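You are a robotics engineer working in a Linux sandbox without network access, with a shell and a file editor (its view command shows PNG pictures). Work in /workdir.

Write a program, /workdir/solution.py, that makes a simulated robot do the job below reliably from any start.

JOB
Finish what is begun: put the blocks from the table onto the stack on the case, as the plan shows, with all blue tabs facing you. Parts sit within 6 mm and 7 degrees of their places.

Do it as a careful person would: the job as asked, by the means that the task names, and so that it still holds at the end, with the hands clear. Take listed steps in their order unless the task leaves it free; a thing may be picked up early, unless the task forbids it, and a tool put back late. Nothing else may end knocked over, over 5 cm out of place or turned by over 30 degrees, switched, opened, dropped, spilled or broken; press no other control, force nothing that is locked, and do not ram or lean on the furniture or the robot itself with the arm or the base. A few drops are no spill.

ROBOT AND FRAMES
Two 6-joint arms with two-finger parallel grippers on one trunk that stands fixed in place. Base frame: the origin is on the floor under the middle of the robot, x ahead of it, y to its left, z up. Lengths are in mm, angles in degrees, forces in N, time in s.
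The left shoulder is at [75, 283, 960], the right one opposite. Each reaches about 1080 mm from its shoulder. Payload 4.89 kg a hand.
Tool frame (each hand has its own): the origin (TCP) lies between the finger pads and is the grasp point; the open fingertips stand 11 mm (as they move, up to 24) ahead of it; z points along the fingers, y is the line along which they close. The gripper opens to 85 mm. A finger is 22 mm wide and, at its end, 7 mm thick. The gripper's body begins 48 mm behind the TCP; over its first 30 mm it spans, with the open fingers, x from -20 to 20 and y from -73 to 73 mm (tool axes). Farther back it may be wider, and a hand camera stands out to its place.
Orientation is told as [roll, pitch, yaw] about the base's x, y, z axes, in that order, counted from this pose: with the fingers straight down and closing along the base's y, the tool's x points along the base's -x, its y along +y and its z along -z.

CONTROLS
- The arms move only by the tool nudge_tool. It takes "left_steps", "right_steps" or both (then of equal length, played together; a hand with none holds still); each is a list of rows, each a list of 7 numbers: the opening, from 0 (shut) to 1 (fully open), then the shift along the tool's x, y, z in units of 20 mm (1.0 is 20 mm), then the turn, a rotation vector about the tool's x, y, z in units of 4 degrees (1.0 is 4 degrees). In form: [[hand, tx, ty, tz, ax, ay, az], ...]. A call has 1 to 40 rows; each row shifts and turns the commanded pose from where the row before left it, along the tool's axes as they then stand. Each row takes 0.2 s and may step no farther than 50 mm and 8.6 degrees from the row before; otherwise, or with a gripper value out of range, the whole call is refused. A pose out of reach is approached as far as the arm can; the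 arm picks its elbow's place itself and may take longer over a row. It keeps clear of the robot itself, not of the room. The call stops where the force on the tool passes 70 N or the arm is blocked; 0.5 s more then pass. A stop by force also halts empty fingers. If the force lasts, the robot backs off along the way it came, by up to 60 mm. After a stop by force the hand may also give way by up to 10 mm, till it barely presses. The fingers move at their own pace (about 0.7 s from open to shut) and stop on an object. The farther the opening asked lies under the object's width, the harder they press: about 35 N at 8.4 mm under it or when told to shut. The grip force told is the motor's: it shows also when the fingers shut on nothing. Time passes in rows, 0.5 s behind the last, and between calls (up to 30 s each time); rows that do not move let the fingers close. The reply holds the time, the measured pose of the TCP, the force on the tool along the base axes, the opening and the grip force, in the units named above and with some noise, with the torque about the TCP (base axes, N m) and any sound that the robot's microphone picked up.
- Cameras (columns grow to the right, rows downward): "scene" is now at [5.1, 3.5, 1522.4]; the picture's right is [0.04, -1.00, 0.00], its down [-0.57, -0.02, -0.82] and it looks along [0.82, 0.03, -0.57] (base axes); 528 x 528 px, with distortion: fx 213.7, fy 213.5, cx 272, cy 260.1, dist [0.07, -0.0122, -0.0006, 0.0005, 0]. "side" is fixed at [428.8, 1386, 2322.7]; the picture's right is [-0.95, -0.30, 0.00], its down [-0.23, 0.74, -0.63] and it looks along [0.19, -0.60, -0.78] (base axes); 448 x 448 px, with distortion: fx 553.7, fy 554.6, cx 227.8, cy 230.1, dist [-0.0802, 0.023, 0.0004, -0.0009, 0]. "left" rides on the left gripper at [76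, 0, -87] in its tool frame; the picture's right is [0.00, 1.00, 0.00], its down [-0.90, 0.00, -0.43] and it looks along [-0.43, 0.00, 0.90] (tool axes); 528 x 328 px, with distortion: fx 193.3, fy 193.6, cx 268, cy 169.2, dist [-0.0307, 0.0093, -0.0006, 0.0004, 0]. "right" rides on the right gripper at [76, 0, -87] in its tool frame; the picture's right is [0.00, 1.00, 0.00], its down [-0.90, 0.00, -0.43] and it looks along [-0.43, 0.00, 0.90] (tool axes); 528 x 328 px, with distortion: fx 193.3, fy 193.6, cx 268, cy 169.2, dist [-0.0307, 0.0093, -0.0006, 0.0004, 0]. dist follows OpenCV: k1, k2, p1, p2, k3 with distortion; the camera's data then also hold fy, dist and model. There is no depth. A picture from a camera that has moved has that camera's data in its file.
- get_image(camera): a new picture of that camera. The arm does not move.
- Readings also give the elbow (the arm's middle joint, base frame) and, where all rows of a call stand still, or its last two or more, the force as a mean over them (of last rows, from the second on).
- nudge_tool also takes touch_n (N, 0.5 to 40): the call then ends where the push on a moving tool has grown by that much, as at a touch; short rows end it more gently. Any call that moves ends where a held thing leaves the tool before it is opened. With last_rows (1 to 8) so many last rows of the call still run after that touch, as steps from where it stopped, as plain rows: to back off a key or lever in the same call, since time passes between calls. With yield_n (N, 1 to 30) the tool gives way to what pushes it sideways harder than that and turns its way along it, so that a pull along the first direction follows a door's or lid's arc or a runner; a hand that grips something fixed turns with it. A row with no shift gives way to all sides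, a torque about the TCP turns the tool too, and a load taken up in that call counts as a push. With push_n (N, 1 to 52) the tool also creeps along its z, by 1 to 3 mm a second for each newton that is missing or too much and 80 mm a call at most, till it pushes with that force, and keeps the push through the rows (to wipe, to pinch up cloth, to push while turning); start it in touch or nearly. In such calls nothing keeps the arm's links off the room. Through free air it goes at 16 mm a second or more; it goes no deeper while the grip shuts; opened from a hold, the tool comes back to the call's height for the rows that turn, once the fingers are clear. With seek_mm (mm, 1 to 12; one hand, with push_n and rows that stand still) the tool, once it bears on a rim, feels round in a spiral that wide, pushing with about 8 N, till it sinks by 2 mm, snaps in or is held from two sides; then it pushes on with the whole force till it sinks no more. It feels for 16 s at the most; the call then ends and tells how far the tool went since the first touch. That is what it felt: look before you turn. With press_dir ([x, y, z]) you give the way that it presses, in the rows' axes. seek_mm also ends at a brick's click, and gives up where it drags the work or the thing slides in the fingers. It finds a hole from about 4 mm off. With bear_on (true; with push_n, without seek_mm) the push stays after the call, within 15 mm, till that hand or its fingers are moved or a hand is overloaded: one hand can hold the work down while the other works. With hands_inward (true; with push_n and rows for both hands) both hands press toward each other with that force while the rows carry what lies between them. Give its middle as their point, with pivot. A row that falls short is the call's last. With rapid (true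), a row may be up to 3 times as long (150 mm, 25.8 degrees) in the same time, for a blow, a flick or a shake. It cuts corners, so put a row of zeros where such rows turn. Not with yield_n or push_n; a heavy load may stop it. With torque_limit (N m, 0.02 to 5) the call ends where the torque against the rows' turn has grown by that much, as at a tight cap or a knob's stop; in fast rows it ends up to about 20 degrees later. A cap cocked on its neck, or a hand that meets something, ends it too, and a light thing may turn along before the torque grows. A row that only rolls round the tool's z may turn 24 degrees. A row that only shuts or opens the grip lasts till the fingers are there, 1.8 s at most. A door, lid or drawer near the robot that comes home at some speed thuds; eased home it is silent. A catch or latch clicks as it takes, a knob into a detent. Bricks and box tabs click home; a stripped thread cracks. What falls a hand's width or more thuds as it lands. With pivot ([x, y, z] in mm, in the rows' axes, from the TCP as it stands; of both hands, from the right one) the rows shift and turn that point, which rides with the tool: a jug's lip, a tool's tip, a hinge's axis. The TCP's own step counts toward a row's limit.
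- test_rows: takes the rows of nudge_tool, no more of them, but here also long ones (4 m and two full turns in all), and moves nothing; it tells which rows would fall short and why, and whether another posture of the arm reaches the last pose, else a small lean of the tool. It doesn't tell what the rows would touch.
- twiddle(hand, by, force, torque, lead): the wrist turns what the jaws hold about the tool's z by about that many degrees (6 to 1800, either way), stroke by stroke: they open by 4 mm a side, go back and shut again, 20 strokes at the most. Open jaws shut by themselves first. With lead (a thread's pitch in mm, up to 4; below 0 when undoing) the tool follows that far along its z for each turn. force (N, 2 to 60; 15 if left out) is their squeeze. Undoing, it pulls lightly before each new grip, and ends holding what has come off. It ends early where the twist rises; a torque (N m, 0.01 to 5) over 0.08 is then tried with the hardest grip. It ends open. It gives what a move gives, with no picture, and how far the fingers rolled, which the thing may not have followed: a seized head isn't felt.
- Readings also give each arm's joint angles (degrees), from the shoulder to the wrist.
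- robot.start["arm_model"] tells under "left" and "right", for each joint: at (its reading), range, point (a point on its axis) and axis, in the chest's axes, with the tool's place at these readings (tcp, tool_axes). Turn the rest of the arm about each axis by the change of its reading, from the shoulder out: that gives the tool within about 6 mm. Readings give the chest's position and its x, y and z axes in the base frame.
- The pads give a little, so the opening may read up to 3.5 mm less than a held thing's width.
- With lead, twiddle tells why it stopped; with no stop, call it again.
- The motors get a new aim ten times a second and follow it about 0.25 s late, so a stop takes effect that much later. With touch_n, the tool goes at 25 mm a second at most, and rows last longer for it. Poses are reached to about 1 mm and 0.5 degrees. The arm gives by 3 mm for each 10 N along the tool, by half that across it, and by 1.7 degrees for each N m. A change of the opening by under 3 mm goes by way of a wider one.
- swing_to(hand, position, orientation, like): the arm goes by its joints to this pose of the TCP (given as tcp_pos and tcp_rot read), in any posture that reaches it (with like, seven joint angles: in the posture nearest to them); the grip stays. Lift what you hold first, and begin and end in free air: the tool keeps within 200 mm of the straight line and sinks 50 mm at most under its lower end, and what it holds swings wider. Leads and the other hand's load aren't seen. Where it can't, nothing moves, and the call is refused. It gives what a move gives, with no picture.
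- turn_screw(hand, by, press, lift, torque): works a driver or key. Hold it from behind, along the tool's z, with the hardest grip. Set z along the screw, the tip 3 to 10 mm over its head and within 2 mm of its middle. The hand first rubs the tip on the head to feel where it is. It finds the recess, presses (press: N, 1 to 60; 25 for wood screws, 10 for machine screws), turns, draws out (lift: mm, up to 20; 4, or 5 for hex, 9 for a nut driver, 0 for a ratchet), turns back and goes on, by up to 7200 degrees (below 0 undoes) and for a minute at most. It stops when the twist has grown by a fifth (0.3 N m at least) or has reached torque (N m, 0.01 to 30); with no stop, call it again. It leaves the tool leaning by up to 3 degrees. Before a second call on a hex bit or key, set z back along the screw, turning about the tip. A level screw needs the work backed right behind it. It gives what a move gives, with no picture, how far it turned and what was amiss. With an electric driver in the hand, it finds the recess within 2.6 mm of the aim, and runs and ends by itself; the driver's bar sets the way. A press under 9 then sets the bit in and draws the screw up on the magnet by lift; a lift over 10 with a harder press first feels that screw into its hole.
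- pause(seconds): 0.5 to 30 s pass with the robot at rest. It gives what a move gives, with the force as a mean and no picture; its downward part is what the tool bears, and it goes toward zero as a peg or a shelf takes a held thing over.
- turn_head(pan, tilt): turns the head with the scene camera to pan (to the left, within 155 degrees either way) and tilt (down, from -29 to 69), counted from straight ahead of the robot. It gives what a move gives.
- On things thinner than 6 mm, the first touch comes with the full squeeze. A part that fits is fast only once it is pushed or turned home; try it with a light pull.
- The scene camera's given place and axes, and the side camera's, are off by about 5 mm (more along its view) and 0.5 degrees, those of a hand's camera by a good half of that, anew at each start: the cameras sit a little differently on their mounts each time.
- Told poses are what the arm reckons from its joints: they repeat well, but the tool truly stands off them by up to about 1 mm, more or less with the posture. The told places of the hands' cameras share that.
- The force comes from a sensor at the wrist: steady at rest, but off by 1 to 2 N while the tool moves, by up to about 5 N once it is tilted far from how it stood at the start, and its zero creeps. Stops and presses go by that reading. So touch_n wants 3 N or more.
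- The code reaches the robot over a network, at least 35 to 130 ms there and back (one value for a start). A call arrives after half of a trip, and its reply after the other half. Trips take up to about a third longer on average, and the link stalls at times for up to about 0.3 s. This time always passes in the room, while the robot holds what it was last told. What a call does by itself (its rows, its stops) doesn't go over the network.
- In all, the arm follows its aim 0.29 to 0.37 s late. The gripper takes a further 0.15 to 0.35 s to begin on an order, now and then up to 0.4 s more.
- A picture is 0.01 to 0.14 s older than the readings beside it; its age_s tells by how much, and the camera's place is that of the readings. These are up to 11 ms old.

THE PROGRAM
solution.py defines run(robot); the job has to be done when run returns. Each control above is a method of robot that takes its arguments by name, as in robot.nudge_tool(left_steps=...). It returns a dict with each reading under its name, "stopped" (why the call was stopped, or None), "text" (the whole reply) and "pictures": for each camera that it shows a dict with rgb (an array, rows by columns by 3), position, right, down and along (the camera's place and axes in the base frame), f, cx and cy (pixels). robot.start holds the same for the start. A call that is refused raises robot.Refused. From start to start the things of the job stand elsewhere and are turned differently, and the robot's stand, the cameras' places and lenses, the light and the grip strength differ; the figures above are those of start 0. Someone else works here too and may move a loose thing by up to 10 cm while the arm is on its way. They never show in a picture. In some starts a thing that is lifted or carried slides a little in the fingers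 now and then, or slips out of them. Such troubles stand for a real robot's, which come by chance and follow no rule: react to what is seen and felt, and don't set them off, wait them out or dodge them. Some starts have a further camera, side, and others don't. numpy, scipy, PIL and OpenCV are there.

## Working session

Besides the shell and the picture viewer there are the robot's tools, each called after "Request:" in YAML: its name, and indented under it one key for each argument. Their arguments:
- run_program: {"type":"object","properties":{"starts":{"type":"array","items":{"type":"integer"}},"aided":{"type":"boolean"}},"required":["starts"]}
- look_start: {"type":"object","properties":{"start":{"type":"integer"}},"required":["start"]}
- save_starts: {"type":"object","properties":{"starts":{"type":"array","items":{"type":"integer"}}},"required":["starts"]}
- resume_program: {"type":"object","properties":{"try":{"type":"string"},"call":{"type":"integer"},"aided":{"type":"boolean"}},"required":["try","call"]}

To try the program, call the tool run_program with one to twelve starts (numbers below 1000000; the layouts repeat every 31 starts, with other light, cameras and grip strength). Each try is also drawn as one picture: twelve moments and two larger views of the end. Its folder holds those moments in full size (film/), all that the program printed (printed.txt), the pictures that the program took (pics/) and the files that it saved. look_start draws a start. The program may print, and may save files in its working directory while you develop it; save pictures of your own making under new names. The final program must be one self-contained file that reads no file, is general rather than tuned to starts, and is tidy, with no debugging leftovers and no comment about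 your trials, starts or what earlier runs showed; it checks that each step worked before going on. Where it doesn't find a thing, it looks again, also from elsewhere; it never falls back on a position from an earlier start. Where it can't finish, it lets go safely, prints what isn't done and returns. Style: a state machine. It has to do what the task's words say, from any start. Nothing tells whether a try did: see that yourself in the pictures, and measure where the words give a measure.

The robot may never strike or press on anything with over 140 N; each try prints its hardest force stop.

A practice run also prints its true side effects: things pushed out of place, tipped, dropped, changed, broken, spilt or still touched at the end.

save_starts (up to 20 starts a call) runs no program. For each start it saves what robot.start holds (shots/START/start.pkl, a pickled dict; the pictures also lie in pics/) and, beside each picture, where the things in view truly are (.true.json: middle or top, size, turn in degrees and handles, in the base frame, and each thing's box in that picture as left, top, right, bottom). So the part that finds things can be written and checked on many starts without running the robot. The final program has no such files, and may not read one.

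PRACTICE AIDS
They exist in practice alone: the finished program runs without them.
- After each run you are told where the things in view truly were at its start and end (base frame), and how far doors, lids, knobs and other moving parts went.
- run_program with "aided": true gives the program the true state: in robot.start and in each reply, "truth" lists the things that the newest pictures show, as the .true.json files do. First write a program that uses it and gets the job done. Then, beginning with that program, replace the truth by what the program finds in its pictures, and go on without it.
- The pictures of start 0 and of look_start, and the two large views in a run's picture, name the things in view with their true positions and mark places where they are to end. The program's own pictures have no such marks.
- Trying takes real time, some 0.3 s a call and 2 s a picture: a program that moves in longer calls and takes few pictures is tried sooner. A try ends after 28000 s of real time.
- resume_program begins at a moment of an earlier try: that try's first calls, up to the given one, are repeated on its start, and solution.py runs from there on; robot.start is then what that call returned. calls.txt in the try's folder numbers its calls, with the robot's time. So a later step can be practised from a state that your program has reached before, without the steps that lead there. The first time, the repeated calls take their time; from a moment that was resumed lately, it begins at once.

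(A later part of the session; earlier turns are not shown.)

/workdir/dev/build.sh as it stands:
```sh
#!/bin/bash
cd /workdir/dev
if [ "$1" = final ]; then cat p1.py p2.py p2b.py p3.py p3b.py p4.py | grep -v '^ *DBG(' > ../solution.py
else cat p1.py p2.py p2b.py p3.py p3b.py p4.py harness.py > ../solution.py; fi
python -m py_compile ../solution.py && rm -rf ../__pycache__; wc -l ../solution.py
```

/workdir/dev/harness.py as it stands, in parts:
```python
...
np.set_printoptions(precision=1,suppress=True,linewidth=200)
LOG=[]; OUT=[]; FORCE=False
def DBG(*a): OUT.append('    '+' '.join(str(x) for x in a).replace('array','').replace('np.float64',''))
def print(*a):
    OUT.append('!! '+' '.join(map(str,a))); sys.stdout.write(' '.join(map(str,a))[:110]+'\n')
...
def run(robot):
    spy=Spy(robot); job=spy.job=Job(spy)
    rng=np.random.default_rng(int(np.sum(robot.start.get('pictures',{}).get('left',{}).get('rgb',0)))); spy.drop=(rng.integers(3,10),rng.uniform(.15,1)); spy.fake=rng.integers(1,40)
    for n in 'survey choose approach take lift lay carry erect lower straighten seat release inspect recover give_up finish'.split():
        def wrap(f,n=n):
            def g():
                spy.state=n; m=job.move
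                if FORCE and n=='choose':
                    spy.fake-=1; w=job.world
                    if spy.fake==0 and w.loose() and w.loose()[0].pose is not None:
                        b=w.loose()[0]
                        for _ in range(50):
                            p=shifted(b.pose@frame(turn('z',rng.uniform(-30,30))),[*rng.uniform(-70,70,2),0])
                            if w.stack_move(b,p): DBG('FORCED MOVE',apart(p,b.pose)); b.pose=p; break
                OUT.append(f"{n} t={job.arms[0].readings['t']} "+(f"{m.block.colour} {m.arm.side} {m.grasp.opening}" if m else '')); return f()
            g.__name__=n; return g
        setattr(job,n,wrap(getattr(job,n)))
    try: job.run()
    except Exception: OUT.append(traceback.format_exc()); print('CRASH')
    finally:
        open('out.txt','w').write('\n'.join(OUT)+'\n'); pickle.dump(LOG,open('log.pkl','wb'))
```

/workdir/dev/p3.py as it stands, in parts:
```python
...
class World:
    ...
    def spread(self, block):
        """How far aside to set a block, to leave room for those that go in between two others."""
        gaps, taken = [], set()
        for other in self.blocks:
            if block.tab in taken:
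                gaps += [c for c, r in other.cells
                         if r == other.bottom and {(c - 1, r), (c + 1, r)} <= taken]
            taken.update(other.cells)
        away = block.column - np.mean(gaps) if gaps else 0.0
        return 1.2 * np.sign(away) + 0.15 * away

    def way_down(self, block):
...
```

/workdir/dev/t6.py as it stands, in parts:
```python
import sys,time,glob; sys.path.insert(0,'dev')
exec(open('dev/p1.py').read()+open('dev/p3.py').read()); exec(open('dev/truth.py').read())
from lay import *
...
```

```bash
cd /workdir; cp dev/final_027.py solution.py; ALL=1 python dev/t44.py 032 | head -26
```

```text
['green', 'purple', 'red', 'blue', 'white', 'yellow', 'pink', 'teal', 'red', 'orange']
    blue b [-0.2 -0.7 -0.5  1.   nan  nan  nan  nan  nan  nan] stack belief [ 1.   1.2 -0.6]
    white  [-0.2 -0.7 -1.5  1.  -2.   nan  nan  nan  nan  nan] stack belief [2.4 0.2 0.1]
    yellow [-0.2 -0.7 -1.5  1.  -2.   1.   nan  nan  nan  nan] stack belief [ 0.8  1.3 -0.6]
    pink b [-0.2 -0.7 -1.5  1.  -2.   1.   2.5  nan  nan  nan] stack belief [ 1.8  1.9 -1.6]
    teal b [-0.2 -0.7 -1.5  0.  -2.   1.   2.5 -2.5  nan  nan] stack belief [-1.1 -0.2  1.9]
    red bl [-0.2 -0.7 -1.5  0.  -2.   1.   2.5 -2.5  0.2  nan] stack belief [ 0.1  0.3 -0.2]
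    orange [-0.2 -0.7 -1.5  0.  -2.   2.   2.5 -2.5 -0.8 -0. ] stack belief [-1.5 -0.2  0.3]
032_start930007 y [-0.2 -0.7 -1.5  0.  -2.   2.   2.5 -2.5 -0.8 -0. ] x [-0.4  0.6  0.6  0.6  1.6  0.6  1.6 -1.4  1.6 -0.4] worst 3.0
    blue b [ 0.8  0.2 -0.5  0.   nan  nan  nan  nan  nan  nan] stack belief [ 0.4 -0.7  0.3]
    white  [ 0.8  0.2 -0.5  1.  -1.   nan  nan  nan  nan  nan] stack belief [1.  0.  0.3]
    yellow [ 0.8  0.2 -0.5  1.  -1.   2.   nan  nan  nan  nan] stack belief [ 1.   1.7 -1.6]
    pink b [ 0.8  0.2 -0.5  1.  -1.   2.   2.5  nan  nan  nan] stack belief [ 1.   1.3 -1.6]
    teal b [ 0.8  0.2 -0.5  1.  -1.   2.   2.5 -2.5  nan  nan] stack belief [-3.   1.1  1.5]
    red bl [ 0.8  0.2 -0.5  1.  -1.   2.   2.5 -2.5  0.2  nan] stack belief [-1.8  1.5  0.4]
    orange [ 0.8  0.2 -0.5  1.  -1.   2.   2.5 -2.5  0.2  1. ] stack belief [-0.2  1.1 -1.1]
032_start930008 y [ 0.8  0.2 -0.5  1.  -1.   2.   2.5 -2.5  0.2  1. ] x [ 0.6  0.6 -0.4 -0.4  0.6  0.6  0.6 -1.4 -0.4  0.6] worst 3.0
    blue b [ 0.8  0.2 -0.5  1.   nan  nan  nan  nan  nan  nan] stack belief [-0.8 -0.5  0.3]
    white  [ 1.8  1.2 -0.5  2.   1.   nan  nan  nan  nan  nan] stack belief [-0.1  1.6 -0.1]
    yellow [ 1.8  1.2 -0.5  2.   1.   3.   nan  nan  nan  nan] stack belief [ 1.2  1.8 -0.8]
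    pink b [ 1.8  1.2 -0.5  2.   1.   3.   4.5  nan  nan  nan] stack belief [ 0.1  1.5 -0.4]
    teal b [ 1.8  1.2 -0.5  2.   1.   3.   4.5 -0.5  nan  nan] stack belief [-0.7  1.9  1. ]
    red bl [ 1.8  1.2 -0.5  2.   1.   3.   4.5 -0.5  1.2  nan] stack belief [-0.6  2.2  0.4]
    orange [ 1.8  1.2 -0.5  2.   1.   3.   4.5 -0.5  1.2  2. ] stack belief [-0.7  2.9  0.6]
032_start930009 y [ 1.8  1.2 -0.5  2.   1.   3.   4.5 -0.5  1.2  2. ] x [ 0.6 -0.4  0.6 -0.4  0.6  1.6  0.6 -2.4 -0.4  0.6] worst 4.6
mean y [ 0.8  0.3 -0.8  1.  -0.7  2.3  3.2 -1.8  0.2  1. ] sd [0.8 0.8 0.5 0.8 1.2 0.5 0.9 0.9 0.8 0.8]
```

```bash
cd /workdir; python - <<'E'
p='dev/p3.py'; s=open(p).read()
s=s.replace('''        away = block.column - np.mean(gaps) if gaps else 0.0
        return 1.2 * np.sign(away) + 0.15 * away
''','''        return 1.3 * np.sign(block.column - np.mean(gaps)) if gaps else 0.0
''')
open(p,'w').write(s)
p='dev/harness.py'; s=open(p).read()
s=s.replace("FORCE=False","FORCE=False; REGRASP=False")
s=s.replace("    try: job.run()","""    if REGRASP:
        seen=set(); well=job.if_well_held
        def poorly(state):
            if state.__name__=='erect' and job.move.block not in seen:
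                seen.add(job.move.block); job.move=job.move._replace(target=job.origin); return job.lay
            return well(state)
        job.if_well_held=poorly
    try: job.run()""")
open(p,'w').write(s)
E
dev/build.sh; sed -i 's/REGRASP=False/REGRASP=True/' solution.py
```

```text
1782 ../solution.py
```

Request:
run_program:
  starts: [620030,1204]
  aided: true

```text
start 620030: the program ran to its end; ended at 942 s after 633 calls; force stops 0; side effects: none; picture: runs/033_start620030/film.png
truly, at the start (base frame, mm): square block middle [793.0, -213.0, 857.0], turned -90.0 degrees; l-shaped block middle [793.0, -119.0, 857.0], turned -90.0 degrees; l-shaped block middle [793.0, -7.0, 857.0], turned -90.0 degrees; zigzag block middle [798.0, 165.0, 765.0], turned -81.0 degrees; zigzag block middle [930.0, 191.0, 765.0], turned 169.0 degrees; t-shaped block middle [711.0, 287.0, 765.0], turned -95.0 degrees; l-shaped block middle [922.0, 397.0, 765.0], turned 78.0 degrees; t-shaped block middle [705.0, -424.0, 765.0], turned 61.0 degrees; l-shaped block middle [853.0, -412.0, 765.0], turned 85.0 degrees; straight block middle [637.0, -246.0, 765.0], turned -93.0 degrees; small aluminium case middle [793.0, -100.0, 780.0], turned -90.0 degrees
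truly, at the end (base frame, mm): square block middle [793.0, -214.0, 857.0], turned -90.0 degrees; l-shaped block middle [794.0, -119.0, 857.0], turned -90.0 degrees; l-shaped block middle [794.0, -7.0, 857.0], turned -90.0 degrees; zigzag block middle [794.0, -25.0, 913.0], turned -90.0 degrees; zigzag block middle [793.0, -99.0, 913.0], turned -90.0 degrees; t-shaped block middle [791.0, -177.0, 913.0], turned -90.0 degrees; l-shaped block middle [793.0, 14.0, 913.0], turned -90.0 degrees; t-shaped block middle [791.0, -215.0, 950.0], turned -90.0 degrees; l-shaped block middle [794.0, -158.0, 968.0], turned -90.0 degrees; straight block middle [793.0, -26.0, 987.0], turned -91.0 degrees
The stack stands as the plan shows.

start 1204: the program ran to its end; ended at 931 s after 609 calls; force stops 0; side effects: none; picture: runs/033_start1204/film.png
truly, at the start (base frame, mm): square block middle [843.0, -163.0, 857.0], turned -90.0 degrees; l-shaped block middle [843.0, -69.0, 857.0], turned -90.0 degrees; l-shaped block middle [844.0, 43.0, 857.0], turned -90.0 degrees; zigzag block middle [761.0, 247.0, 765.0], turned -90.0 degrees; zigzag block middle [883.0, 239.0, 765.0], turned 7.0 degrees; t-shaped block middle [757.0, 382.0, 765.0], turned -125.0 degrees; l-shaped block middle [924.0, 423.0, 765.0], turned -89.0 degrees; t-shaped block middle [1083.0, -192.0, 765.0], turned 141.0 degrees; l-shaped block middle [946.0, -384.0, 765.0], turned 123.0 degrees; straight block middle [781.0, -428.0, 765.0], turned 68.0 degrees; small aluminium case middle [843.0, -50.0, 780.0], turned -90.0 degrees
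truly, at the end (base frame, mm): square block middle [843.0, -163.0, 857.0], turned -90.0 degrees; l-shaped block middle [844.0, -68.0, 857.0], turned -90.0 degrees; l-shaped block middle [844.0, 43.0, 857.0], turned -90.0 degrees; zigzag block middle [844.0, 26.0, 913.0], turned -91.0 degrees; zigzag block middle [843.0, -49.0, 913.0], turned -90.0 degrees; t-shaped block middle [844.0, -126.0, 913.0], turned -90.0 degrees; l-shaped block middle [844.0, 64.0, 913.0], turned -90.0 degrees; t-shaped block middle [841.0, -163.0, 950.0], turned -89.0 degrees; l-shaped block middle [843.0, -106.0, 968.0], turned -90.0 degrees; straight block middle [845.0, 25.0, 987.0], turned -91.0 degrees
The stack stands as the plan shows.
```

```bash
cd /workdir; python dev/t44.py 033 | head -5; dev/build.sh; sed -i 's/FORCE=False/FORCE=True/' solution.py
```

```text
['green', 'purple', 'red', 'blue', 'white', 'yellow', 'pink', 'teal', 'red', 'orange']
033_start1204/l y [ 0.8 -0.8 -0.5  1.  -1.   1.   1.5 -0.5  0.2 -0. ] x [ 0.6  0.6 -0.4 -0.4  0.6  0.6  0.6 -2.4 -0.4  1.6] worst 2.5
033_start620030 y [-0.2 -0.7 -1.5  1.  -2.   0.   1.5 -2.5 -1.8 -1. ] x [ 0.6  0.6 -0.4 -0.4 -2.4  0.6 -0.4 -2.4  0.6 -0.4] worst 3.5
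mean y [ 0.2 -0.7 -1.   1.  -1.5  0.5  1.5 -1.5 -0.8 -0.5] sd [0.5 0.  0.5 0.  0.5 0.5 0.  1.  1.  0.5]
mean x [ 0.6  0.6 -0.4 -0.4 -0.9  0.6  0.1 -2.4  0.1  0.6] sd [0.  0.  0.  0.  1.5 0.  0.5 0.  0.5 1. ]
1782 ../solution.py
```

Request:
run_program:
  starts: [121,122,123,125,126,128,130,131]
  aided: true

```text
start 121: the program ran to its end; ended at 820 s after 551 calls; force stops 0; side effects: none; picture: runs/034_start121/film.png
truly, at the start (base frame, mm): square block middle [793.0, -113.0, 857.0], turned -90.0 degrees; l-shaped block middle [793.0, -19.0, 857.0], turned -90.0 degrees; l-shaped block middle [794.0, 93.0, 857.0], turned -90.0 degrees; zigzag block middle [668.0, 276.0, 765.0], turned -85.0 degrees; zigzag block middle [910.0, 285.0, 765.0], turned -77.0 degrees; t-shaped block middle [731.0, 403.0, 765.0], turned 18.0 degrees; l-shaped block middle [905.0, 467.0, 765.0], turned 177.0 degrees; t-shaped block middle [911.0, -299.0, 765.0], turned -77.0 degrees; l-shaped block middle [936.0, -441.0, 765.0], turned -110.0 degrees; straight block middle [767.0, -297.0, 765.0], turned 121.0 degrees; small aluminium case middle [793.0, 0.0, 780.0], turned -90.0 degrees
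truly, at the end (base frame, mm): square block middle [794.0, -114.0, 857.0], turned -89.0 degrees; l-shaped block middle [794.0, -18.0, 857.0], turned -90.0 degrees; l-shaped block middle [794.0, 93.0, 857.0], turned -90.0 degrees; zigzag block middle [794.0, 76.0, 913.0], turned -92.0 degrees; zigzag block middle [793.0, 0.0, 913.0], turned -89.0 degrees; t-shaped block middle [794.0, -77.0, 913.0], turned -89.0 degrees; l-shaped block middle [795.0, 114.0, 913.0], turned -91.0 degrees; t-shaped block middle [794.0, -114.0, 950.0], turned -90.0 degrees; l-shaped block middle [794.0, -57.0, 968.0], turned -90.0 degrees; straight block middle [793.0, 74.0, 987.0], turned -92.0 degrees
carry: the left arm did not arrive (dropped)
the yellow block of column 2, row 3 has slipped out of the fingers
the teal block of column 8, row 4 has slid in the fingers
the red block of column 6, row 5 has slid in the fingers
approach: the red block of column 6, row 5 is not where it was
The stack stands as the plan shows.

start 122: the program ran to its end; ended at 611 s after 293 calls; force stops 0; side effects: wall white t on the floor; wall white t is still touched; picture: runs/034_start122/film.png
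truly, at the start (base frame, mm): square block middle [843.0, -163.0, 857.0], turned -90.0 degrees; l-shaped block middle [843.0, -69.0, 857.0], turned -90.0 degrees; l-shaped block middle [844.0, 43.0, 857.0], turned -90.0 degrees; zigzag block middle [781.0, 265.0, 765.0], turned -85.0 degrees; zigzag block middle [944.0, 218.0, 765.0], turned -108.0 degrees; t-shaped block middle [739.0, 411.0, 765.0], turned 125.0 degrees; l-shaped block middle [872.0, 494.0, 765.0], turned 177.0 degrees; t-shaped block middle [1034.0, -498.0, 765.0], turned -68.0 degrees; l-shaped block middle [791.0, -519.0, 765.0], turned -17.0 degrees; straight block middle [941.0, -308.0, 765.0], turned 151.0 degrees
truly, at the end (base frame, mm): square block middle [843.0, -163.0, 857.0], turned -90.0 degrees; l-shaped block middle [844.0, -69.0, 857.0], turned -90.0 degrees; l-shaped block middle [844.0, 43.0, 857.0], turned -90.0 degrees; zigzag block middle [781.0, 265.0, 765.0], turned -85.0 degrees; zigzag block middle [843.0, -49.0, 913.0], turned -90.0 degrees; t-shaped block middle [184.0, -104.0, 76.0], turned -83.0 degrees; l-shaped block middle [872.0, 494.0, 765.0], turned 177.0 degrees; t-shaped block middle [846.0, -641.0, 765.0], turned -60.0 degrees; l-shaped block middle [791.0, -519.0, 765.0], turned -17.0 degrees; straight block middle [941.0, -308.0, 765.0], turned 151.0 degrees
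carry: the left arm did not arrive (dropped)
the white block of column 6, row 3 has slipped out of the fingers
Not done: the white block of column 6, row 3 is not on the stack; the yellow block of column 2, row 3 is not o

start 123: the program ran to its end; ended at 956 s after 579 calls; force stops 0; side effects: none; picture: runs/034_start123/film.png
truly, at the start (base frame, mm): square block middle [793.0, -213.0, 857.0], turned -90.0 degrees; l-shaped block middle [793.0, -119.0, 857.0], turned -90.0 degrees; l-shaped block middle [793.0, -7.0, 857.0], turned -90.0 degrees; zigzag block middle [798.0, 165.0, 765.0], turned -81.0 degrees; zigzag block middle [930.0, 191.0, 765.0], turned 169.0 degrees; t-shaped block middle [711.0, 287.0, 765.0], turned -95.0 degrees; l-shaped block middle [922.0, 397.0, 765.0], turned 78.0 degrees; t-shaped block middle [705.0, -424.0, 765.0], turned 61.0 degrees; l-shaped block middle [853.0, -412.0, 765.0], turned 85.0 degrees; straight block middle [637.0, -246.0, 765.0], turned -93.0 degrees; small aluminium case middle [793.0, -100.0, 780.0], turned -90.0 degrees
truly, at the end (base frame, mm): square block middle [793.0, -213.0, 857.0], turned -90.0 degrees; l-shaped block middle [793.0, -118.0, 857.0], turned -90.0 degrees; l-shaped block middle [794.0, -6.0, 857.0], turned -90.0 degrees; zigzag block middle [793.0, -24.0, 913.0], turned -91.0 degrees; zigzag block middle [794.0, -99.0, 913.0], turned -91.0 degrees; t-shaped block middle [792.0, -175.0, 913.0], turned -89.0 degrees; l-shaped block middle [794.0, 14.0, 913.0], turned -90.0 degrees; t-shaped block middle [792.0, -214.0, 950.0], turned -90.0 degrees; l-shaped block middle [794.0, -156.0, 968.0], turned -90.0 degrees; straight block middle [793.0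, -26.0, 987.0], turned -91.0 degrees
carry: the right arm did not arrive (dropped)
the teal block of column 8, row 4 has slipped out of the fingers
take: the fingers missed the teal block of column 8, row 4
approach: the teal block of column 8, row 4 is not where it was
The stack stands as the plan shows.

start 125: the program ran to its end; ended at 722 s after 458 calls; force stops 0; side effects: none; picture: runs/034_start125/film.png
truly, at the start (base frame, mm): square block middle [793.0, -63.0, 857.0], turned -90.0 degrees; l-shaped block middle [794.0, 31.0, 857.0], turned -90.0 degrees; l-shaped block middle [794.0, 143.0, 857.0], turned -90.0 degrees; zigzag block middle [725.0, 307.0, 765.0], turned -83.0 degrees; zigzag block middle [932.0, 301.0, 765.0], turned -81.0 degrees; t-shaped block middle [746.0, 480.0, 765.0], turned 54.0 degrees; l-shaped block middle [933.0, 499.0, 765.0], turned -77.0 degrees; t-shaped block middle [813.0, -221.0, 765.0], turned 167.0 degrees; l-shaped block middle [991.0, -237.0, 765.0], turned -178.0 degrees; straight block middle [683.0, -350.0, 765.0], turned 50.0 degrees; small aluminium case middle [793.0, 50.0, 780.0], turned -90.0 degrees
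truly, at the end (base frame, mm): square block middle [793.0, -63.0, 857.0], turned -90.0 degrees; l-shaped block middle [794.0, 32.0, 857.0], turned -90.0 degrees; l-shaped block middle [794.0, 143.0, 857.0], turned -90.0 degrees; zigzag block middle [796.0, 127.0, 913.0], turned -90.0 degrees; zigzag block middle [794.0, 51.0, 913.0], turned -90.0 degrees; t-shaped block middle [794.0, -27.0, 913.0], turned -90.0 degrees; l-shaped block middle [795.0, 165.0, 913.0], turned -89.0 degrees; t-shaped block middle [792.0, -64.0, 950.0], turned -90.0 degrees; l-shaped block middle [794.0, -6.0, 968.0], turned -90.0 degrees; straight block middle [795.0, 125.0, 987.0], turned -90.0 degrees
carry: the left arm did not arrive (dropped)
the yellow block of column 2, row 3 has slipped out of the fingers
The stack stands as the plan shows.

start 126: the program ran to its end; ended at 879 s after 555 calls; force stops 0; side effects: none; picture: runs/034_start126/film.png
truly, at the start (base frame, mm): square block middle [793.0, -313.0, 857.0], turned -90.0 degrees; l-shaped block middle [793.0, -219.0, 857.0], turned -90.0 degrees; l-shaped block middle [793.0, -107.0, 857.0], turned -90.0 degrees; zigzag block middle [885.0, 113.0, 765.0], turned 64.0 degrees; zigzag block middle [753.0, 318.0, 765.0], turned 27.0 degrees; t-shaped block middle [740.0, 163.0, 765.0], turned -168.0 degrees; l-shaped block middle [919.0, 280.0, 765.0], turned 117.0 degrees; t-shaped block middle [849.0, -549.0, 765.0], turned -120.0 degrees; l-shaped block middle [1037.0, -366.0, 765.0], turned 75.0 degrees; straight block middle [669.0, -538.0, 765.0], turned 87.0 degrees; small aluminium case middle [793.0, -200.0, 780.0], turned -90.0 degrees
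truly, at the end (base frame, mm): square block middle [793.0, -313.0, 857.0], turned -90.0 degrees; l-shaped block middle [794.0, -218.0, 857.0], turned -90.0 degrees; l-shaped block middle [789.0, -106.0, 857.0], turned -87.0 degrees; zigzag block middle [792.0, -123.0, 913.0], turned -89.0 degrees; zigzag block middle [792.0, -199.0, 913.0], turned -89.0 degrees; t-shaped block middle [795.0, -274.0, 913.0], turned -90.0 degrees; l-shaped block middle [790.0, -84.0, 913.0], turned -88.0 degrees; t-shaped block middle [792.0, -313.0, 950.0], turned -88.0 degrees; l-shaped block middle [792.0, -255.0, 968.0], turned -89.0 degrees; straight block middle [791.0, -124.0, 987.0], turned -89.0 degrees
approach: the yellow block of column 2, row 3 is not where it was
carry: the left arm did not arrive (dropped)
the yellow block of column 2, row 3 has slipped out of the fingers
The stack stands as the plan shows.

start 128: the program ran to its end; ended at 872 s after 520 calls; force stops 0; side effects: none; picture: runs/034_start128/film.png
truly, at the start (base frame, mm): square block middle [793.0, -213.0, 857.0], turned -90.0 degrees; l-shaped block middle [793.0, -119.0, 857.0], turned -90.0 degrees; l-shaped block middle [793.0, -7.0, 857.0], turned -90.0 degrees; zigzag block middle [702.0, 172.0, 765.0], turned -165.0 degrees; zigzag block middle [854.0, 190.0, 765.0], turned -48.0 degrees; t-shaped block middle [669.0, 336.0, 765.0], turned 172.0 degrees; l-shaped block middle [914.0, 410.0, 765.0], turned 165.0 degrees; t-shaped block middle [959.0, -372.0, 765.0], turned 178.0 degrees; l-shaped block middle [770.0, -465.0, 765.0], turned 52.0 degrees; straight block middle [642.0, -239.0, 765.0], turned 81.0 degrees
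truly, at the end (base frame, mm): square block middle [793.0, -213.0, 857.0], turned -90.0 degrees; l-shaped block middle [794.0, -118.0, 857.0], turned -90.0 degrees; l-shaped block middle [794.0, -7.0, 857.0], turned -90.0 degrees; zigzag block middle [795.0, -24.0, 913.0], turned -90.0 degrees; zigzag block middle [793.0, -99.0, 913.0], turned -90.0 degrees; t-shaped block middle [795.0, -177.0, 913.0], turned -90.0 degrees; l-shaped block middle [794.0, 13.0, 913.0], turned -90.0 degrees; t-shaped block middle [794.0, -216.0, 950.0], turned -90.0 degrees; l-shaped block middle [794.0, -157.0, 968.0], turned -90.0 degrees; straight block middle [795.0, -26.0, 987.0], turned -90.0 degrees
carry: the right arm did not arrive (dropped)
the red block of column 6, row 5 has slipped out of the fingers
approach: the red block of column 6, row 5 is not where it was
search: not found: the orange block of column 2, row 5
The stack stands as the plan shows.

start 130: the program ran to its end; ended at 869 s after 546 calls; force stops 0; side effects: none; picture: runs/034_start130/film.png
truly, at the start (base frame, mm): square block middle [793.0, -63.0, 857.0], turned -90.0 degrees; l-shaped block middle [794.0, 31.0, 857.0], turned -90.0 degrees; l-shaped block middle [794.0, 143.0, 857.0], turned -90.0 degrees; zigzag block middle [690.0, 313.0, 765.0], turned -66.0 degrees; zigzag block middle [893.0, 315.0, 765.0], turned -110.0 degrees; t-shaped block middle [740.0, 455.0, 765.0], turned -11.0 degrees; l-shaped block middle [882.0, 463.0, 765.0], turned -124.0 degrees; t-shaped block middle [799.0, -263.0, 765.0], turned -140.0 degrees; l-shaped block middle [1035.0, -224.0, 765.0], turned 78.0 degrees; straight block middle [648.0, -360.0, 765.0], turned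 83.0 degrees; small aluminium case middle [793.0, 50.0, 780.0], turned -90.0 degrees
truly, at the end (base frame, mm): square block middle [794.0, -65.0, 857.0], turned -90.0 degrees; l-shaped block middle [794.0, 31.0, 857.0], turned -90.0 degrees; l-shaped block middle [794.0, 143.0, 857.0], turned -90.0 degrees; zigzag block middle [794.0, 125.0, 913.0], turned -90.0 degrees; zigzag block middle [793.0, 49.0, 913.0], turned -90.0 degrees; t-shaped block middle [795.0, -27.0, 913.0], turned -90.0 degrees; l-shaped block middle [795.0, 162.0, 913.0], turned -90.0 degrees; t-shaped block middle [792.0, -66.0, 950.0], turned -89.0 degrees; l-shaped block middle [795.0, -7.0, 968.0], turned -89.0 degrees; straight block middle [797.0, 125.0, 987.0], turned -90.0 degrees
carry: the left arm did not arrive (dropped)
the blue block of column 5, row 3 has slipped out of the fingers
The stack stands as the plan shows.

start 131: the program ran to its end; ended at 620 s after 384 calls; force stops 0; side effects: none; picture: runs/034_start131/film.png
truly, at the start (base frame, mm): square block middle [793.0, -213.0, 857.0], turned -90.0 degrees; l-shaped block middle [793.0, -119.0, 857.0], turned -90.0 degrees; l-shaped block middle [793.0, -7.0, 857.0], turned -90.0 degrees; zigzag block middle [702.0, 169.0, 765.0], turned -137.0 degrees; zigzag block middle [911.0, 181.0, 765.0], turned 170.0 degrees; t-shaped block middle [752.0, 295.0, 765.0], turned 98.0 degrees; l-shaped block middle [903.0, 340.0, 765.0], turned -68.0 degrees; t-shaped block middle [762.0, -373.0, 765.0], turned -36.0 degrees; l-shaped block middle [1032.0, -398.0, 765.0], turned -71.0 degrees; straight block middle [785.0, -534.0, 765.0], turned 174.0 degrees; small aluminium case middle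 [793.0, -100.0, 780.0], turned -90.0 degrees
truly, at the end (base frame, mm): square block middle [793.0, -215.0, 857.0], turned -89.0 degrees; l-shaped block middle [794.0, -119.0, 857.0], turned -90.0 degrees; l-shaped block middle [793.0, -7.0, 857.0], turned -90.0 degrees; zigzag block middle [793.0, -23.0, 913.0], turned -91.0 degrees; zigzag block middle [794.0, -99.0, 913.0], turned -90.0 degrees; t-shaped block middle [793.0, -177.0, 913.0], turned -90.0 degrees; l-shaped block middle [1133.0, -61.0, 765.0], turned 97.0 degrees; t-shaped block middle [762.0, -373.0, 765.0], turned -36.0 degrees; l-shaped block middle [879.0, -438.0, 765.0], turned -30.0 degrees; straight block middle [785.0, -534.0, 765.0], turned 174.0 degrees
carry: the left arm did not arrive (dropped)
the pink block of column 1, row 3 has slipped out of the fingers
Not done: the pink block of column 1, row 3 is not on the stack; the teal block of column 8, row 4 is not on t
```

```bash
cd /workdir; cp dev/final_027.py solution.py; for d in runs/034*; do echo == $d; grep -E 'FORCED|^!!|^take.* (62|64|24)\.0|Traceback|Error' $d/out.txt | cut -c1-130; done
```

```text
== runs/034_start121
    FORCED DROP (np.int64(5), 0.26453255351342136)
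!! carry: the left arm did not arrive (dropped)
!! the yellow block of column 2, row 3 has slipped out of the fingers
!! the teal block of column 8, row 4 has slid in the fingers
!! the red block of column 6, row 5 has slid in the fingers
    FORCED MOVE ((75.18685564436075), (3.201811575319609))
!! approach: the red block of column 6, row 5 is not where it was
!! The stack stands as the plan shows.
== runs/034_start122
take t=81.9 blue left 62.0
take t=121.9 teal right 62.0
    FORCED DROP (np.int64(4), 0.7494229040116472)
!! carry: the left arm did not arrive (dropped)
!! the white block of column 6, row 3 has slipped out of the fingers
!! Not done: the white block of column 6, row 3 is not on the stack; the yellow block of column 2, row 3 is not on the stack; the 
== runs/034_start123
    FORCED DROP (np.int64(7), 0.5251478311180535)
!! carry: the right arm did not arrive (dropped)
!! the teal block of column 8, row 4 has slipped out of the fingers
!! take: the fingers missed the teal block of column 8, row 4
!! approach: the teal block of column 8, row 4 is not where it was
take t=625.2 teal right 62.0
take t=665.0 teal right 62.0
!! The stack stands as the plan shows.
== runs/034_start125
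take t=76.4 red right 62.0
    FORCED DROP (np.int64(5), 0.24121493116152032)
!! carry: the left arm did not arrive (dropped)
!! the yellow block of column 2, row 3 has slipped out of the fingers
!! The stack stands as the plan shows.
== runs/034_start126
take t=75.6 red right 24.0
    FORCED MOVE ((47.669032443333194), (10.047749583996687))
!! approach: the yellow block of column 2, row 3 is not where it was
    FORCED DROP (np.int64(5), 0.9854427854100758)
!! carry: the left arm did not arrive (dropped)
!! the yellow block of column 2, row 3 has slipped out of the fingers
take t=419.4 yellow left 62.0
take t=460.7 yellow left 62.0
!! The stack stands as the plan shows.
== runs/034_start128
    FORCED DROP (np.int64(8), 0.9657755571882027)
!! carry: the right arm did not arrive (dropped)
!! the red block of column 6, row 5 has slipped out of the fingers
!! approach: the red block of column 6, row 5 is not where it was
!! search: not found: the orange block of column 2, row 5
take t=679.3 red right 62.0
!! The stack stands as the plan shows.
== runs/034_start130
take t=77.0 red right 24.0
    FORCED DROP (np.int64(3), 0.49542988604269766)
!! carry: the left arm did not arrive (dropped)
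!! the blue block of column 5, row 3 has slipped out of the fingers
take t=212.0 blue left 62.0
take t=246.3 blue left 62.0
take t=281.2 blue left 62.0
take t=321.8 blue left 62.0
!! The stack stands as the plan shows.
== runs/034_start131
take t=76.8 red right 62.0
    FORCED DROP (np.int64(6), 0.9194400438518581)
!! carry: the left arm did not arrive (dropped)
!! the pink block of column 1, row 3 has slipped out of the fingers
!! Not done: the pink block of column 1, row 3 is not on the stack; the teal block of column 8, row 4 is not on the stack; the red
```

```bash
cd /workdir; dev/build.sh final; cp solution.py dev/final_035.py; awk 'length>100' solution.py; grep -nE 'DBG|truth|os\.|open\(|pickle|FORCE' solution.py; python - <<'E'
import ast,re
s=open('solution.py').read(); t=ast.parse(s)
names=[n.name for n in ast.walk(t) if isinstance(n,(ast.FunctionDef,ast.ClassDef))]+[x.id for n in t.body if isinstance(n,ast.Assign) for x in n.targets if isinstance(x,ast.Name)]+[a.asname or a.name for n in t.body if isinstance(n,(ast.Import,ast.ImportFrom)) for a in n.names]
print('unused',[n for n in names if len(re.findall(r'\b'+n+r'\b',s))<2 and not n.startswith('__')])
E
diff dev/final_027.py solution.py | grep '^>' | cut -c3-
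```

```text
1721 ../solution.py
unused []
import functools
# How a block leans on its way to the stack.
LEANING = frame(turn("x", -40))

def suits(block, grasp, rest):
    """Whether the hand stays above the table when it holds a block that rests so."""
    tool, balls = block.lying(rest, (0, 0), 0) @ grasp.pose, hand_balls(grasp.opening)
    return tool[2, 2] < -0.4 and (apply(tool, balls[:, :3])[:, 2] - balls[:, 3]).min() > 4


@functools.lru_cache
def turnings(block):
    """The rests from which a block can be turned tab up, those with the fewest turns first.

    Each comes with the grasps that take the block on to an earlier one."""
    found, left = [(block.steady[0], [])], block.steady[1:]
    for _ in range(3):
        onward = [g for g in cube_grasps(block) if any(suits(block, g, r) for r, _ in found)]
        ways = [(rest, [g for g in onward if suits(block, g, rest)]) for rest in left]
        found += [(rest, grasps) for rest, grasps in ways if grasps]
        left = [rest for rest, grasps in ways if not grasps]
    return found
        return 1.3 * np.sign(block.column - np.mean(gaps)) if gaps else 0.0
        poses = [tool, shifted(tool, 110 * UP), shifted(tool, -BACK_OFF * tool[:3, 2]),
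                 self.place(block, 110) @ LEANING @ grasp.pose]
    def holds(self, block, pose, grasps, skews=(0,)):
        """The ways to take a block lying at this pose with one of these grasps, the best first.
        room, own, options = self.room(block), Room(boxes=block.solid.at(pose)), []
            pivot = frame(pos=apply(pose, grasp.point))
            tool = pivot @ frame(turn("z", skew)) @ inv(pivot) @ pose @ grasp.pose
                    move = Move(block, arm, grasp, inv(pose) @ tool, None)
    def free_poses(self, move, rest):
        """Free poses on the table, resting so, at which this hold can leave its block."""
                        and arm.clearance(ways, room, grasp.opening) > 3):
                    yield pose
    def lay_move(self, block, holds, anyhow=False):
        """The move with one of these holds that leaves the block readiest for the stack.

        anyhow: the block may be left where it cannot be taken on from."""
        for rest, onward in turnings(block):
            for move in [move for move in holds if suits(block, move.grasp, rest)][:20]:
                for pose in itertools.islice(self.free_poses(move, rest), 80):
                    if anyhow or (self.holds(block, pose, onward) if onward
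                                  else self.stack_move(block, pose)):
                        return move._replace(target=pose)
        holds = self.holds(block, block.pose, cube_grasps(block))
        grasps = high_grasps(block) if block.pose[2, 2] > 0.6 else cube_grasps(block)
        for skews in ((0, -8, 8), (-16, 16), (-24, 24)):
            holds += self.holds(block, block.pose, grasps, skews)
        return self.lay_move(block, holds)
        self.origin = None
        """Lift the block and see how it hangs."""
        self.origin = self.move.block.pose
        self.move.arm.shift(LIFT * UP, 9)
        return self.if_well_held(self.carry) if self.move.target is None else self.lay
                holds = [self.move._replace(grasp=grasp._replace(pose=hold))]
                move = world.lay_move(block, holds) or world.lay_move(block, holds, anyhow=True)
        """Bring the block over its place, leaning back so that it hangs under its rib."""
        self.bring_over_place(LEANING)
        self.measure()
        return self.if_well_held(self.erect)

    def erect(self):
        """Stand the block up."""
        self.bring_over_place(frame())

    def if_well_held(self, state):
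        """Go on to this state, unless the block has slid so far that it has to be taken anew."""
        if near(self.move.arm.grasp, self.move.grasp.pose, 5, 10):
            return state
        print(f"the {self.move.block.name} has slid in the fingers")
        self.move = self.move._replace(target=self.origin)
        return self.lay

    def bring_over_place(self, lean):
        world, (block, arm) = self.world, self.move[:2]
        height, aside = world.way_down(block)[0]
        arm.travel(world.place(block, height + 20, aside) @ lean @ arm.grasp, world.room(block))
```

Request:
run_program:
  starts: [930011,930012,930013,930014,930015,930016,930017,930018,930019,930020]

```text
start 930011: the program ran to its end; ended at 659 s after 415 calls; force stops 0; side effects: none; picture: runs/035_start930011/film.png
truly, at the start (base frame, mm): square block middle [793.0, -113.0, 857.0], turned -90.0 degrees; l-shaped block middle [793.0, -19.0, 857.0], turned -90.0 degrees; l-shaped block middle [794.0, 93.0, 857.0], turned -90.0 degrees; zigzag block middle [705.0, 357.0, 765.0], turned 72.0 degrees; zigzag block middle [854.0, 283.0, 765.0], turned -81.0 degrees; t-shaped block middle [689.0, 517.0, 765.0], turned 72.0 degrees; l-shaped block middle [847.0, 489.0, 765.0], turned 167.0 degrees; t-shaped block middle [981.0, -179.0, 765.0], turned -129.0 degrees; l-shaped block middle [829.0, -443.0, 765.0], turned 28.0 degrees; straight block middle [670.0, -360.0, 765.0], turned -69.0 degrees; small aluminium case middle [793.0, 0.0, 780.0], turned -90.0 degrees
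truly, at the end (base frame, mm): square block middle [793.0, -113.0, 857.0], turned -90.0 degrees; l-shaped block middle [793.0, -18.0, 857.0], turned -90.0 degrees; l-shaped block middle [794.0, 94.0, 857.0], turned -90.0 degrees; zigzag block middle [793.0, 77.0, 913.0], turned -90.0 degrees; zigzag block middle [793.0, 2.0, 913.0], turned -90.0 degrees; t-shaped block middle [793.0, -75.0, 913.0], turned -90.0 degrees; l-shaped block middle [795.0, 115.0, 913.0], turned -90.0 degrees; t-shaped block middle [792.0, -113.0, 950.0], turned -89.0 degrees; l-shaped block middle [794.0, -56.0, 968.0], turned -90.0 degrees; straight block middle [795.0, 75.0, 987.0], turned -90.0 degrees
The stack stands as the plan shows.

start 930012: the program ran to its end; ended at 584 s after 400 calls; force stops 0; side effects: none; picture: runs/035_start930012/film.png
truly, at the start (base frame, mm): square block middle [793.0, -213.0, 857.0], turned -90.0 degrees; l-shaped block middle [793.0, -119.0, 857.0], turned -90.0 degrees; l-shaped block middle [793.0, -7.0, 857.0], turned -90.0 degrees; zigzag block middle [699.0, 159.0, 765.0], turned -77.0 degrees; zigzag block middle [863.0, 174.0, 765.0], turned -61.0 degrees; t-shaped block middle [699.0, 289.0, 765.0], turned -90.0 degrees; l-shaped block middle [863.0, 397.0, 765.0], turned -77.0 degrees; t-shaped block middle [761.0, -379.0, 765.0], turned 99.0 degrees; l-shaped block middle [887.0, -560.0, 765.0], turned -20.0 degrees; straight block middle [690.0, -564.0, 765.0], turned -153.0 degrees; small aluminium case middle [793.0, -100.0, 780.0], turned -90.0 degrees
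truly, at the end (base frame, mm): square block middle [794.0, -213.0, 857.0], turned -90.0 degrees; l-shaped block middle [793.0, -117.0, 857.0], turned -90.0 degrees; l-shaped block middle [794.0, -6.0, 857.0], turned -90.0 degrees; zigzag block middle [795.0, -23.0, 913.0], turned -91.0 degrees; zigzag block middle [793.0, -98.0, 913.0], turned -90.0 degrees; t-shaped block middle [795.0, -175.0, 913.0], turned -89.0 degrees; l-shaped block middle [792.0, 15.0, 913.0], turned -90.0 degrees; t-shaped block middle [792.0, -212.0, 950.0], turned -90.0 degrees; l-shaped block middle [794.0, -155.0, 968.0], turned -90.0 degrees; straight block middle [794.0, -24.0, 987.0], turned -89.0 degrees
The stack stands as the plan shows.

start 930013: the program ran to its end; ended at 652 s after 449 calls; force stops 0; side effects: none; picture: runs/035_start930013/film.png
truly, at the start (base frame, mm): square block middle [793.0, -63.0, 857.0], turned -90.0 degrees; l-shaped block middle [794.0, 31.0, 857.0], turned -90.0 degrees; l-shaped block middle [794.0, 143.0, 857.0], turned -90.0 degrees; zigzag block middle [704.0, 358.0, 765.0], turned -28.0 degrees; zigzag block middle [891.0, 410.0, 765.0], turned 140.0 degrees; t-shaped block middle [659.0, 513.0, 765.0], turned 163.0 degrees; l-shaped block middle [873.0, 574.0, 765.0], turned -156.0 degrees; t-shaped block middle [774.0, -310.0, 765.0], turned 180.0 degrees; l-shaped block middle [944.0, -310.0, 765.0], turned -42.0 degrees; straight block middle [668.0, -281.0, 765.0], turned -58.0 degrees; small aluminium case middle [793.0, 50.0, 780.0], turned -90.0 degrees
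truly, at the end (base frame, mm): square block middle [794.0, -63.0, 857.0], turned -90.0 degrees; l-shaped block middle [794.0, 33.0, 857.0], turned -90.0 degrees; l-shaped block middle [794.0, 144.0, 857.0], turned -90.0 degrees; zigzag block middle [795.0, 128.0, 913.0], turned -90.0 degrees; zigzag block middle [795.0, 52.0, 913.0], turned -90.0 degrees; t-shaped block middle [795.0, -25.0, 913.0], turned -88.0 degrees; l-shaped block middle [797.0, 165.0, 913.0], turned -89.0 degrees; t-shaped block middle [792.0, -65.0, 950.0], turned -89.0 degrees; l-shaped block middle [794.0, -5.0, 968.0], turned -89.0 degrees; straight block middle [796.0, 126.0, 987.0], turned -90.0 degrees
The stack stands as the plan shows.

start 930014: the program ran to its end; ended at 611 s after 418 calls; force stops 0; side effects: none; picture: runs/035_start930014/film.png
truly, at the start (base frame, mm): square block middle [793.0, -63.0, 857.0], turned -90.0 degrees; l-shaped block middle [794.0, 31.0, 857.0], turned -90.0 degrees; l-shaped block middle [794.0, 143.0, 857.0], turned -90.0 degrees; zigzag block middle [890.0, 552.0, 765.0], turned 106.0 degrees; zigzag block middle [932.0, 320.0, 765.0], turned 2.0 degrees; t-shaped block middle [740.0, 574.0, 765.0], turned -49.0 degrees; l-shaped block middle [819.0, 439.0, 765.0], turned -98.0 degrees; t-shaped block middle [771.0, -290.0, 765.0], turned -14.0 degrees; l-shaped block middle [1003.0, -273.0, 765.0], turned -49.0 degrees; straight block middle [663.0, -282.0, 765.0], turned -92.0 degrees
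truly, at the end (base frame, mm): square block middle [794.0, -63.0, 857.0], turned -90.0 degrees; l-shaped block middle [793.0, 32.0, 857.0], turned -90.0 degrees; l-shaped block middle [794.0, 143.0, 857.0], turned -90.0 degrees; zigzag block middle [794.0, 126.0, 913.0], turned -90.0 degrees; zigzag block middle [793.0, 51.0, 913.0], turned -90.0 degrees; t-shaped block middle [794.0, -25.0, 913.0], turned -89.0 degrees; l-shaped block middle [795.0, 163.0, 913.0], turned -89.0 degrees; t-shaped block middle [792.0, -62.0, 950.0], turned -89.0 degrees; l-shaped block middle [793.0, -6.0, 968.0], turned -89.0 degrees; straight block middle [795.0, 125.0, 987.0], turned -90.0 degrees
The stack stands as the plan shows.

start 930015: the program ran to its end; ended at 704 s after 445 calls; force stops 0; side effects: none; picture: runs/035_start930015/film.png
truly, at the start (base frame, mm): square block middle [793.0, -63.0, 857.0], turned -90.0 degrees; l-shaped block middle [794.0, 31.0, 857.0], turned -90.0 degrees; l-shaped block middle [794.0, 143.0, 857.0], turned -90.0 degrees; zigzag block middle [695.0, 309.0, 765.0], turned -110.0 degrees; zigzag block middle [937.0, 342.0, 765.0], turned -25.0 degrees; t-shaped block middle [746.0, 515.0, 765.0], turned -30.0 degrees; l-shaped block middle [894.0, 518.0, 765.0], turned 99.0 degrees; t-shaped block middle [811.0, -268.0, 765.0], turned -160.0 degrees; l-shaped block middle [989.0, -13.0, 765.0], turned 27.0 degrees; straight block middle [634.0, -51.0, 765.0], turned -71.0 degrees; small aluminium case middle [793.0, 50.0, 780.0], turned -90.0 degrees
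truly, at the end (base frame, mm): square block middle [793.0, -65.0, 857.0], turned -90.0 degrees; l-shaped block middle [794.0, 31.0, 857.0], turned -90.0 degrees; l-shaped block middle [794.0, 143.0, 857.0], turned -90.0 degrees; zigzag block middle [794.0, 125.0, 913.0], turned -90.0 degrees; zigzag block middle [793.0, 50.0, 913.0], turned -89.0 degrees; t-shaped block middle [792.0, -27.0, 913.0], turned -90.0 degrees; l-shaped block middle [794.0, 163.0, 913.0], turned -90.0 degrees; t-shaped block middle [792.0, -65.0, 950.0], turned -90.0 degrees; l-shaped block middle [794.0, -7.0, 968.0], turned -89.0 degrees; straight block middle [795.0, 124.0, 987.0], turned -89.0 degrees
The stack stands as the plan shows.

start 930016: the program ran to its end; ended at 636 s after 418 calls; force stops 0; side effects: none; picture: runs/035_start930016/film.png
truly, at the start (base frame, mm): square block middle [843.0, -163.0, 857.0], turned -90.0 degrees; l-shaped block middle [843.0, -69.0, 857.0], turned -90.0 degrees; l-shaped block middle [844.0, 43.0, 857.0], turned -90.0 degrees; zigzag block middle [732.0, 224.0, 765.0], turned 23.0 degrees; zigzag block middle [870.0, 254.0, 765.0], turned -91.0 degrees; t-shaped block middle [776.0, 429.0, 765.0], turned 162.0 degrees; l-shaped block middle [929.0, 449.0, 765.0], turned 127.0 degrees; t-shaped block middle [1071.0, -186.0, 765.0], turned -103.0 degrees; l-shaped block middle [903.0, -400.0, 765.0], turned 94.0 degrees; straight block middle [782.0, -417.0, 765.0], turned -61.0 degrees; small aluminium case middle [843.0, -50.0, 780.0], turned -90.0 degrees
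truly, at the end (base frame, mm): square block middle [843.0, -164.0, 857.0], turned -91.0 degrees; l-shaped block middle [844.0, -69.0, 857.0], turned -90.0 degrees; l-shaped block middle [844.0, 43.0, 857.0], turned -90.0 degrees; zigzag block middle [844.0, 26.0, 913.0], turned -91.0 degrees; zigzag block middle [843.0, -50.0, 913.0], turned -90.0 degrees; t-shaped block middle [844.0, -126.0, 913.0], turned -90.0 degrees; l-shaped block middle [845.0, 63.0, 913.0], turned -91.0 degrees; t-shaped block middle [841.0, -163.0, 950.0], turned -90.0 degrees; l-shaped block middle [843.0, -106.0, 968.0], turned -90.0 degrees; straight block middle [844.0, 25.0, 987.0], turned -90.0 degrees
The stack stands as the plan shows.

start 930017: the program ran to its end; ended at 630 s after 423 calls; force stops 0; side effects: none; picture: runs/035_start930017/film.png
truly, at the start (base frame, mm): square block middle [793.0, -163.0, 857.0], turned -90.0 degrees; l-shaped block middle [793.0, -69.0, 857.0], turned -90.0 degrees; l-shaped block middle [794.0, 43.0, 857.0], turned -90.0 degrees; zigzag block middle [712.0, 196.0, 765.0], turned -91.0 degrees; zigzag block middle [879.0, 236.0, 765.0], turned -25.0 degrees; t-shaped block middle [729.0, 380.0, 765.0], turned 4.0 degrees; l-shaped block middle [871.0, 409.0, 765.0], turned 111.0 degrees; t-shaped block middle [955.0, -331.0, 765.0], turned 13.0 degrees; l-shaped block middle [788.0, -400.0, 765.0], turned -19.0 degrees; straight block middle [639.0, -301.0, 765.0], turned -77.0 degrees; small aluminium case middle [793.0, -50.0, 780.0], turned -90.0 degrees
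truly, at the end (base frame, mm): square block middle [794.0, -164.0, 857.0], turned -91.0 degrees; l-shaped block middle [794.0, -69.0, 857.0], turned -90.0 degrees; l-shaped block middle [794.0, 43.0, 857.0], turned -90.0 degrees; zigzag block middle [793.0, 26.0, 913.0], turned -91.0 degrees; zigzag block middle [793.0, -49.0, 913.0], turned -90.0 degrees; t-shaped block middle [794.0, -126.0, 913.0], turned -91.0 degrees; l-shaped block middle [794.0, 63.0, 913.0], turned -90.0 degrees; t-shaped block middle [793.0, -165.0, 950.0], turned -90.0 degrees; l-shaped block middle [794.0, -106.0, 968.0], turned -90.0 degrees
The stack stands as the plan shows.

start 930018: the program ran to its end; ended at 689 s after 433 calls; force stops 0; side effects: none; picture: runs/035_start930018/film.png
truly, at the start (base frame, mm): square block middle [793.0, -113.0, 857.0], turned -90.0 degrees; l-shaped block middle [793.0, -19.0, 857.0], turned -90.0 degrees; l-shaped block middle [794.0, 93.0, 857.0], turned -90.0 degrees; zigzag block middle [638.0, 116.0, 765.0], turned -178.0 degrees; zigzag block middle [898.0, 277.0, 765.0], turned -62.0 degrees; t-shaped block middle [715.0, 307.0, 765.0], turned 58.0 degrees; l-shaped block middle [928.0, 471.0, 765.0], turned -76.0 degrees; t-shaped block middle [742.0, -407.0, 765.0], turned 12.0 degrees; l-shaped block middle [908.0, -432.0, 765.0], turned -82.0 degrees; straight block middle [632.0, -250.0, 765.0], turned 77.0 degrees; small aluminium case middle [793.0, 0.0, 780.0], turned -90.0 degrees
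truly, at the end (base frame, mm): square block middle [794.0, -114.0, 857.0], turned -91.0 degrees; l-shaped block middle [794.0, -18.0, 857.0], turned -90.0 degrees; l-shaped block middle [794.0, 94.0, 857.0], turned -90.0 degrees; zigzag block middle [794.0, 76.0, 913.0], turned -90.0 degrees; zigzag block middle [793.0, 1.0, 913.0], turned -88.0 degrees; t-shaped block middle [795.0, -77.0, 913.0], turned -91.0 degrees; l-shaped block middle [795.0, 115.0, 913.0], turned -90.0 degrees; t-shaped block middle [792.0, -116.0, 950.0], turned -90.0 degrees; l-shaped block middle [795.0, -57.0, 968.0], turned -89.0 degrees; straight block middle [795.0, 75.0, 987.0], turned -90.0 degrees
approach: the blue block of column 5, row 3 is not where it was
The stack stands as the plan shows.

start 930019: the program ran to its end; ended at 673 s after 436 calls; force stops 0; side effects: none; picture: runs/035_start930019/film.png
truly, at the start (base frame, mm): square block middle [843.0, -163.0, 857.0], turned -90.0 degrees; l-shaped block middle [843.0, -69.0, 857.0], turned -90.0 degrees; l-shaped block middle [844.0, 43.0, 857.0], turned -90.0 degrees; zigzag block middle [763.0, 264.0, 765.0], turned 0.0 degrees; zigzag block middle [952.0, 242.0, 765.0], turned 141.0 degrees; t-shaped block middle [795.0, 405.0, 765.0], turned 96.0 degrees; l-shaped block middle [978.0, 396.0, 765.0], turned -20.0 degrees; t-shaped block middle [805.0, -353.0, 765.0], turned -29.0 degrees; l-shaped block middle [1029.0, -398.0, 765.0], turned -105.0 degrees; straight block middle [682.0, -374.0, 765.0], turned 90.0 degrees; small aluminium case middle [843.0, -50.0, 780.0], turned -90.0 degrees
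truly, at the end (base frame, mm): square block middle [843.0, -163.0, 857.0], turned -90.0 degrees; l-shaped block middle [844.0, -68.0, 857.0], turned -90.0 degrees; l-shaped block middle [844.0, 44.0, 857.0], turned -90.0 degrees; zigzag block middle [843.0, 27.0, 913.0], turned -90.0 degrees; zigzag block middle [843.0, -49.0, 913.0], turned -90.0 degrees; t-shaped block middle [844.0, -125.0, 913.0], turned -89.0 degrees; l-shaped block middle [844.0, 64.0, 913.0], turned -90.0 degrees; t-shaped block middle [842.0, -162.0, 950.0], turned -90.0 degrees; l-shaped block middle [843.0, -105.0, 968.0], turned -91.0 degrees; straight block middle [846.0, 27.0, 987.0], turned -90.0 degrees
The stack stands as the plan shows.

start 930020: the program ran to its end; ended at 739 s after 492 calls; force stops 0; side effects: none; picture: runs/035_start930020/film.png
truly, at the start (base frame, mm): square block middle [843.0, -63.0, 857.0], turned -90.0 degrees; l-shaped block middle [844.0, 31.0, 857.0], turned -90.0 degrees; l-shaped block middle [844.0, 143.0, 857.0], turned -90.0 degrees; zigzag block middle [740.0, 309.0, 765.0], turned -86.0 degrees; zigzag block middle [945.0, 312.0, 765.0], turned -109.0 degrees; t-shaped block middle [743.0, 450.0, 765.0], turned -106.0 degrees; l-shaped block middle [902.0, 491.0, 765.0], turned -119.0 degrees; t-shaped block middle [834.0, -281.0, 765.0], turned -89.0 degrees; l-shaped block middle [1041.0, -239.0, 765.0], turned -73.0 degrees; straight block middle [1001.0, -364.0, 765.0], turned 171.0 degrees; small aluminium case middle [843.0, 50.0, 780.0], turned -90.0 degrees
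truly, at the end (base frame, mm): square block middle [844.0, -64.0, 857.0], turned -90.0 degrees; l-shaped block middle [844.0, 31.0, 857.0], turned -90.0 degrees; l-shaped block middle [844.0, 143.0, 857.0], turned -90.0 degrees; zigzag block middle [844.0, 125.0, 913.0], turned -91.0 degrees; zigzag block middle [843.0, 51.0, 913.0], turned -90.0 degrees; t-shaped block middle [844.0, -26.0, 913.0], turned -90.0 degrees; l-shaped block middle [844.0, 163.0, 913.0], turned -90.0 degrees; t-shaped block middle [842.0, -64.0, 950.0], turned -90.0 degrees; l-shaped block middle [844.0, -7.0, 968.0], turned -90.0 degrees; straight block middle [845.0, 125.0, 987.0], turned -90.0 degrees
the pink block of column 1, row 3 has slid in the fingers
the pink block of column 1, row 3 has slid in the fingers
The stack stands as the plan shows.
```

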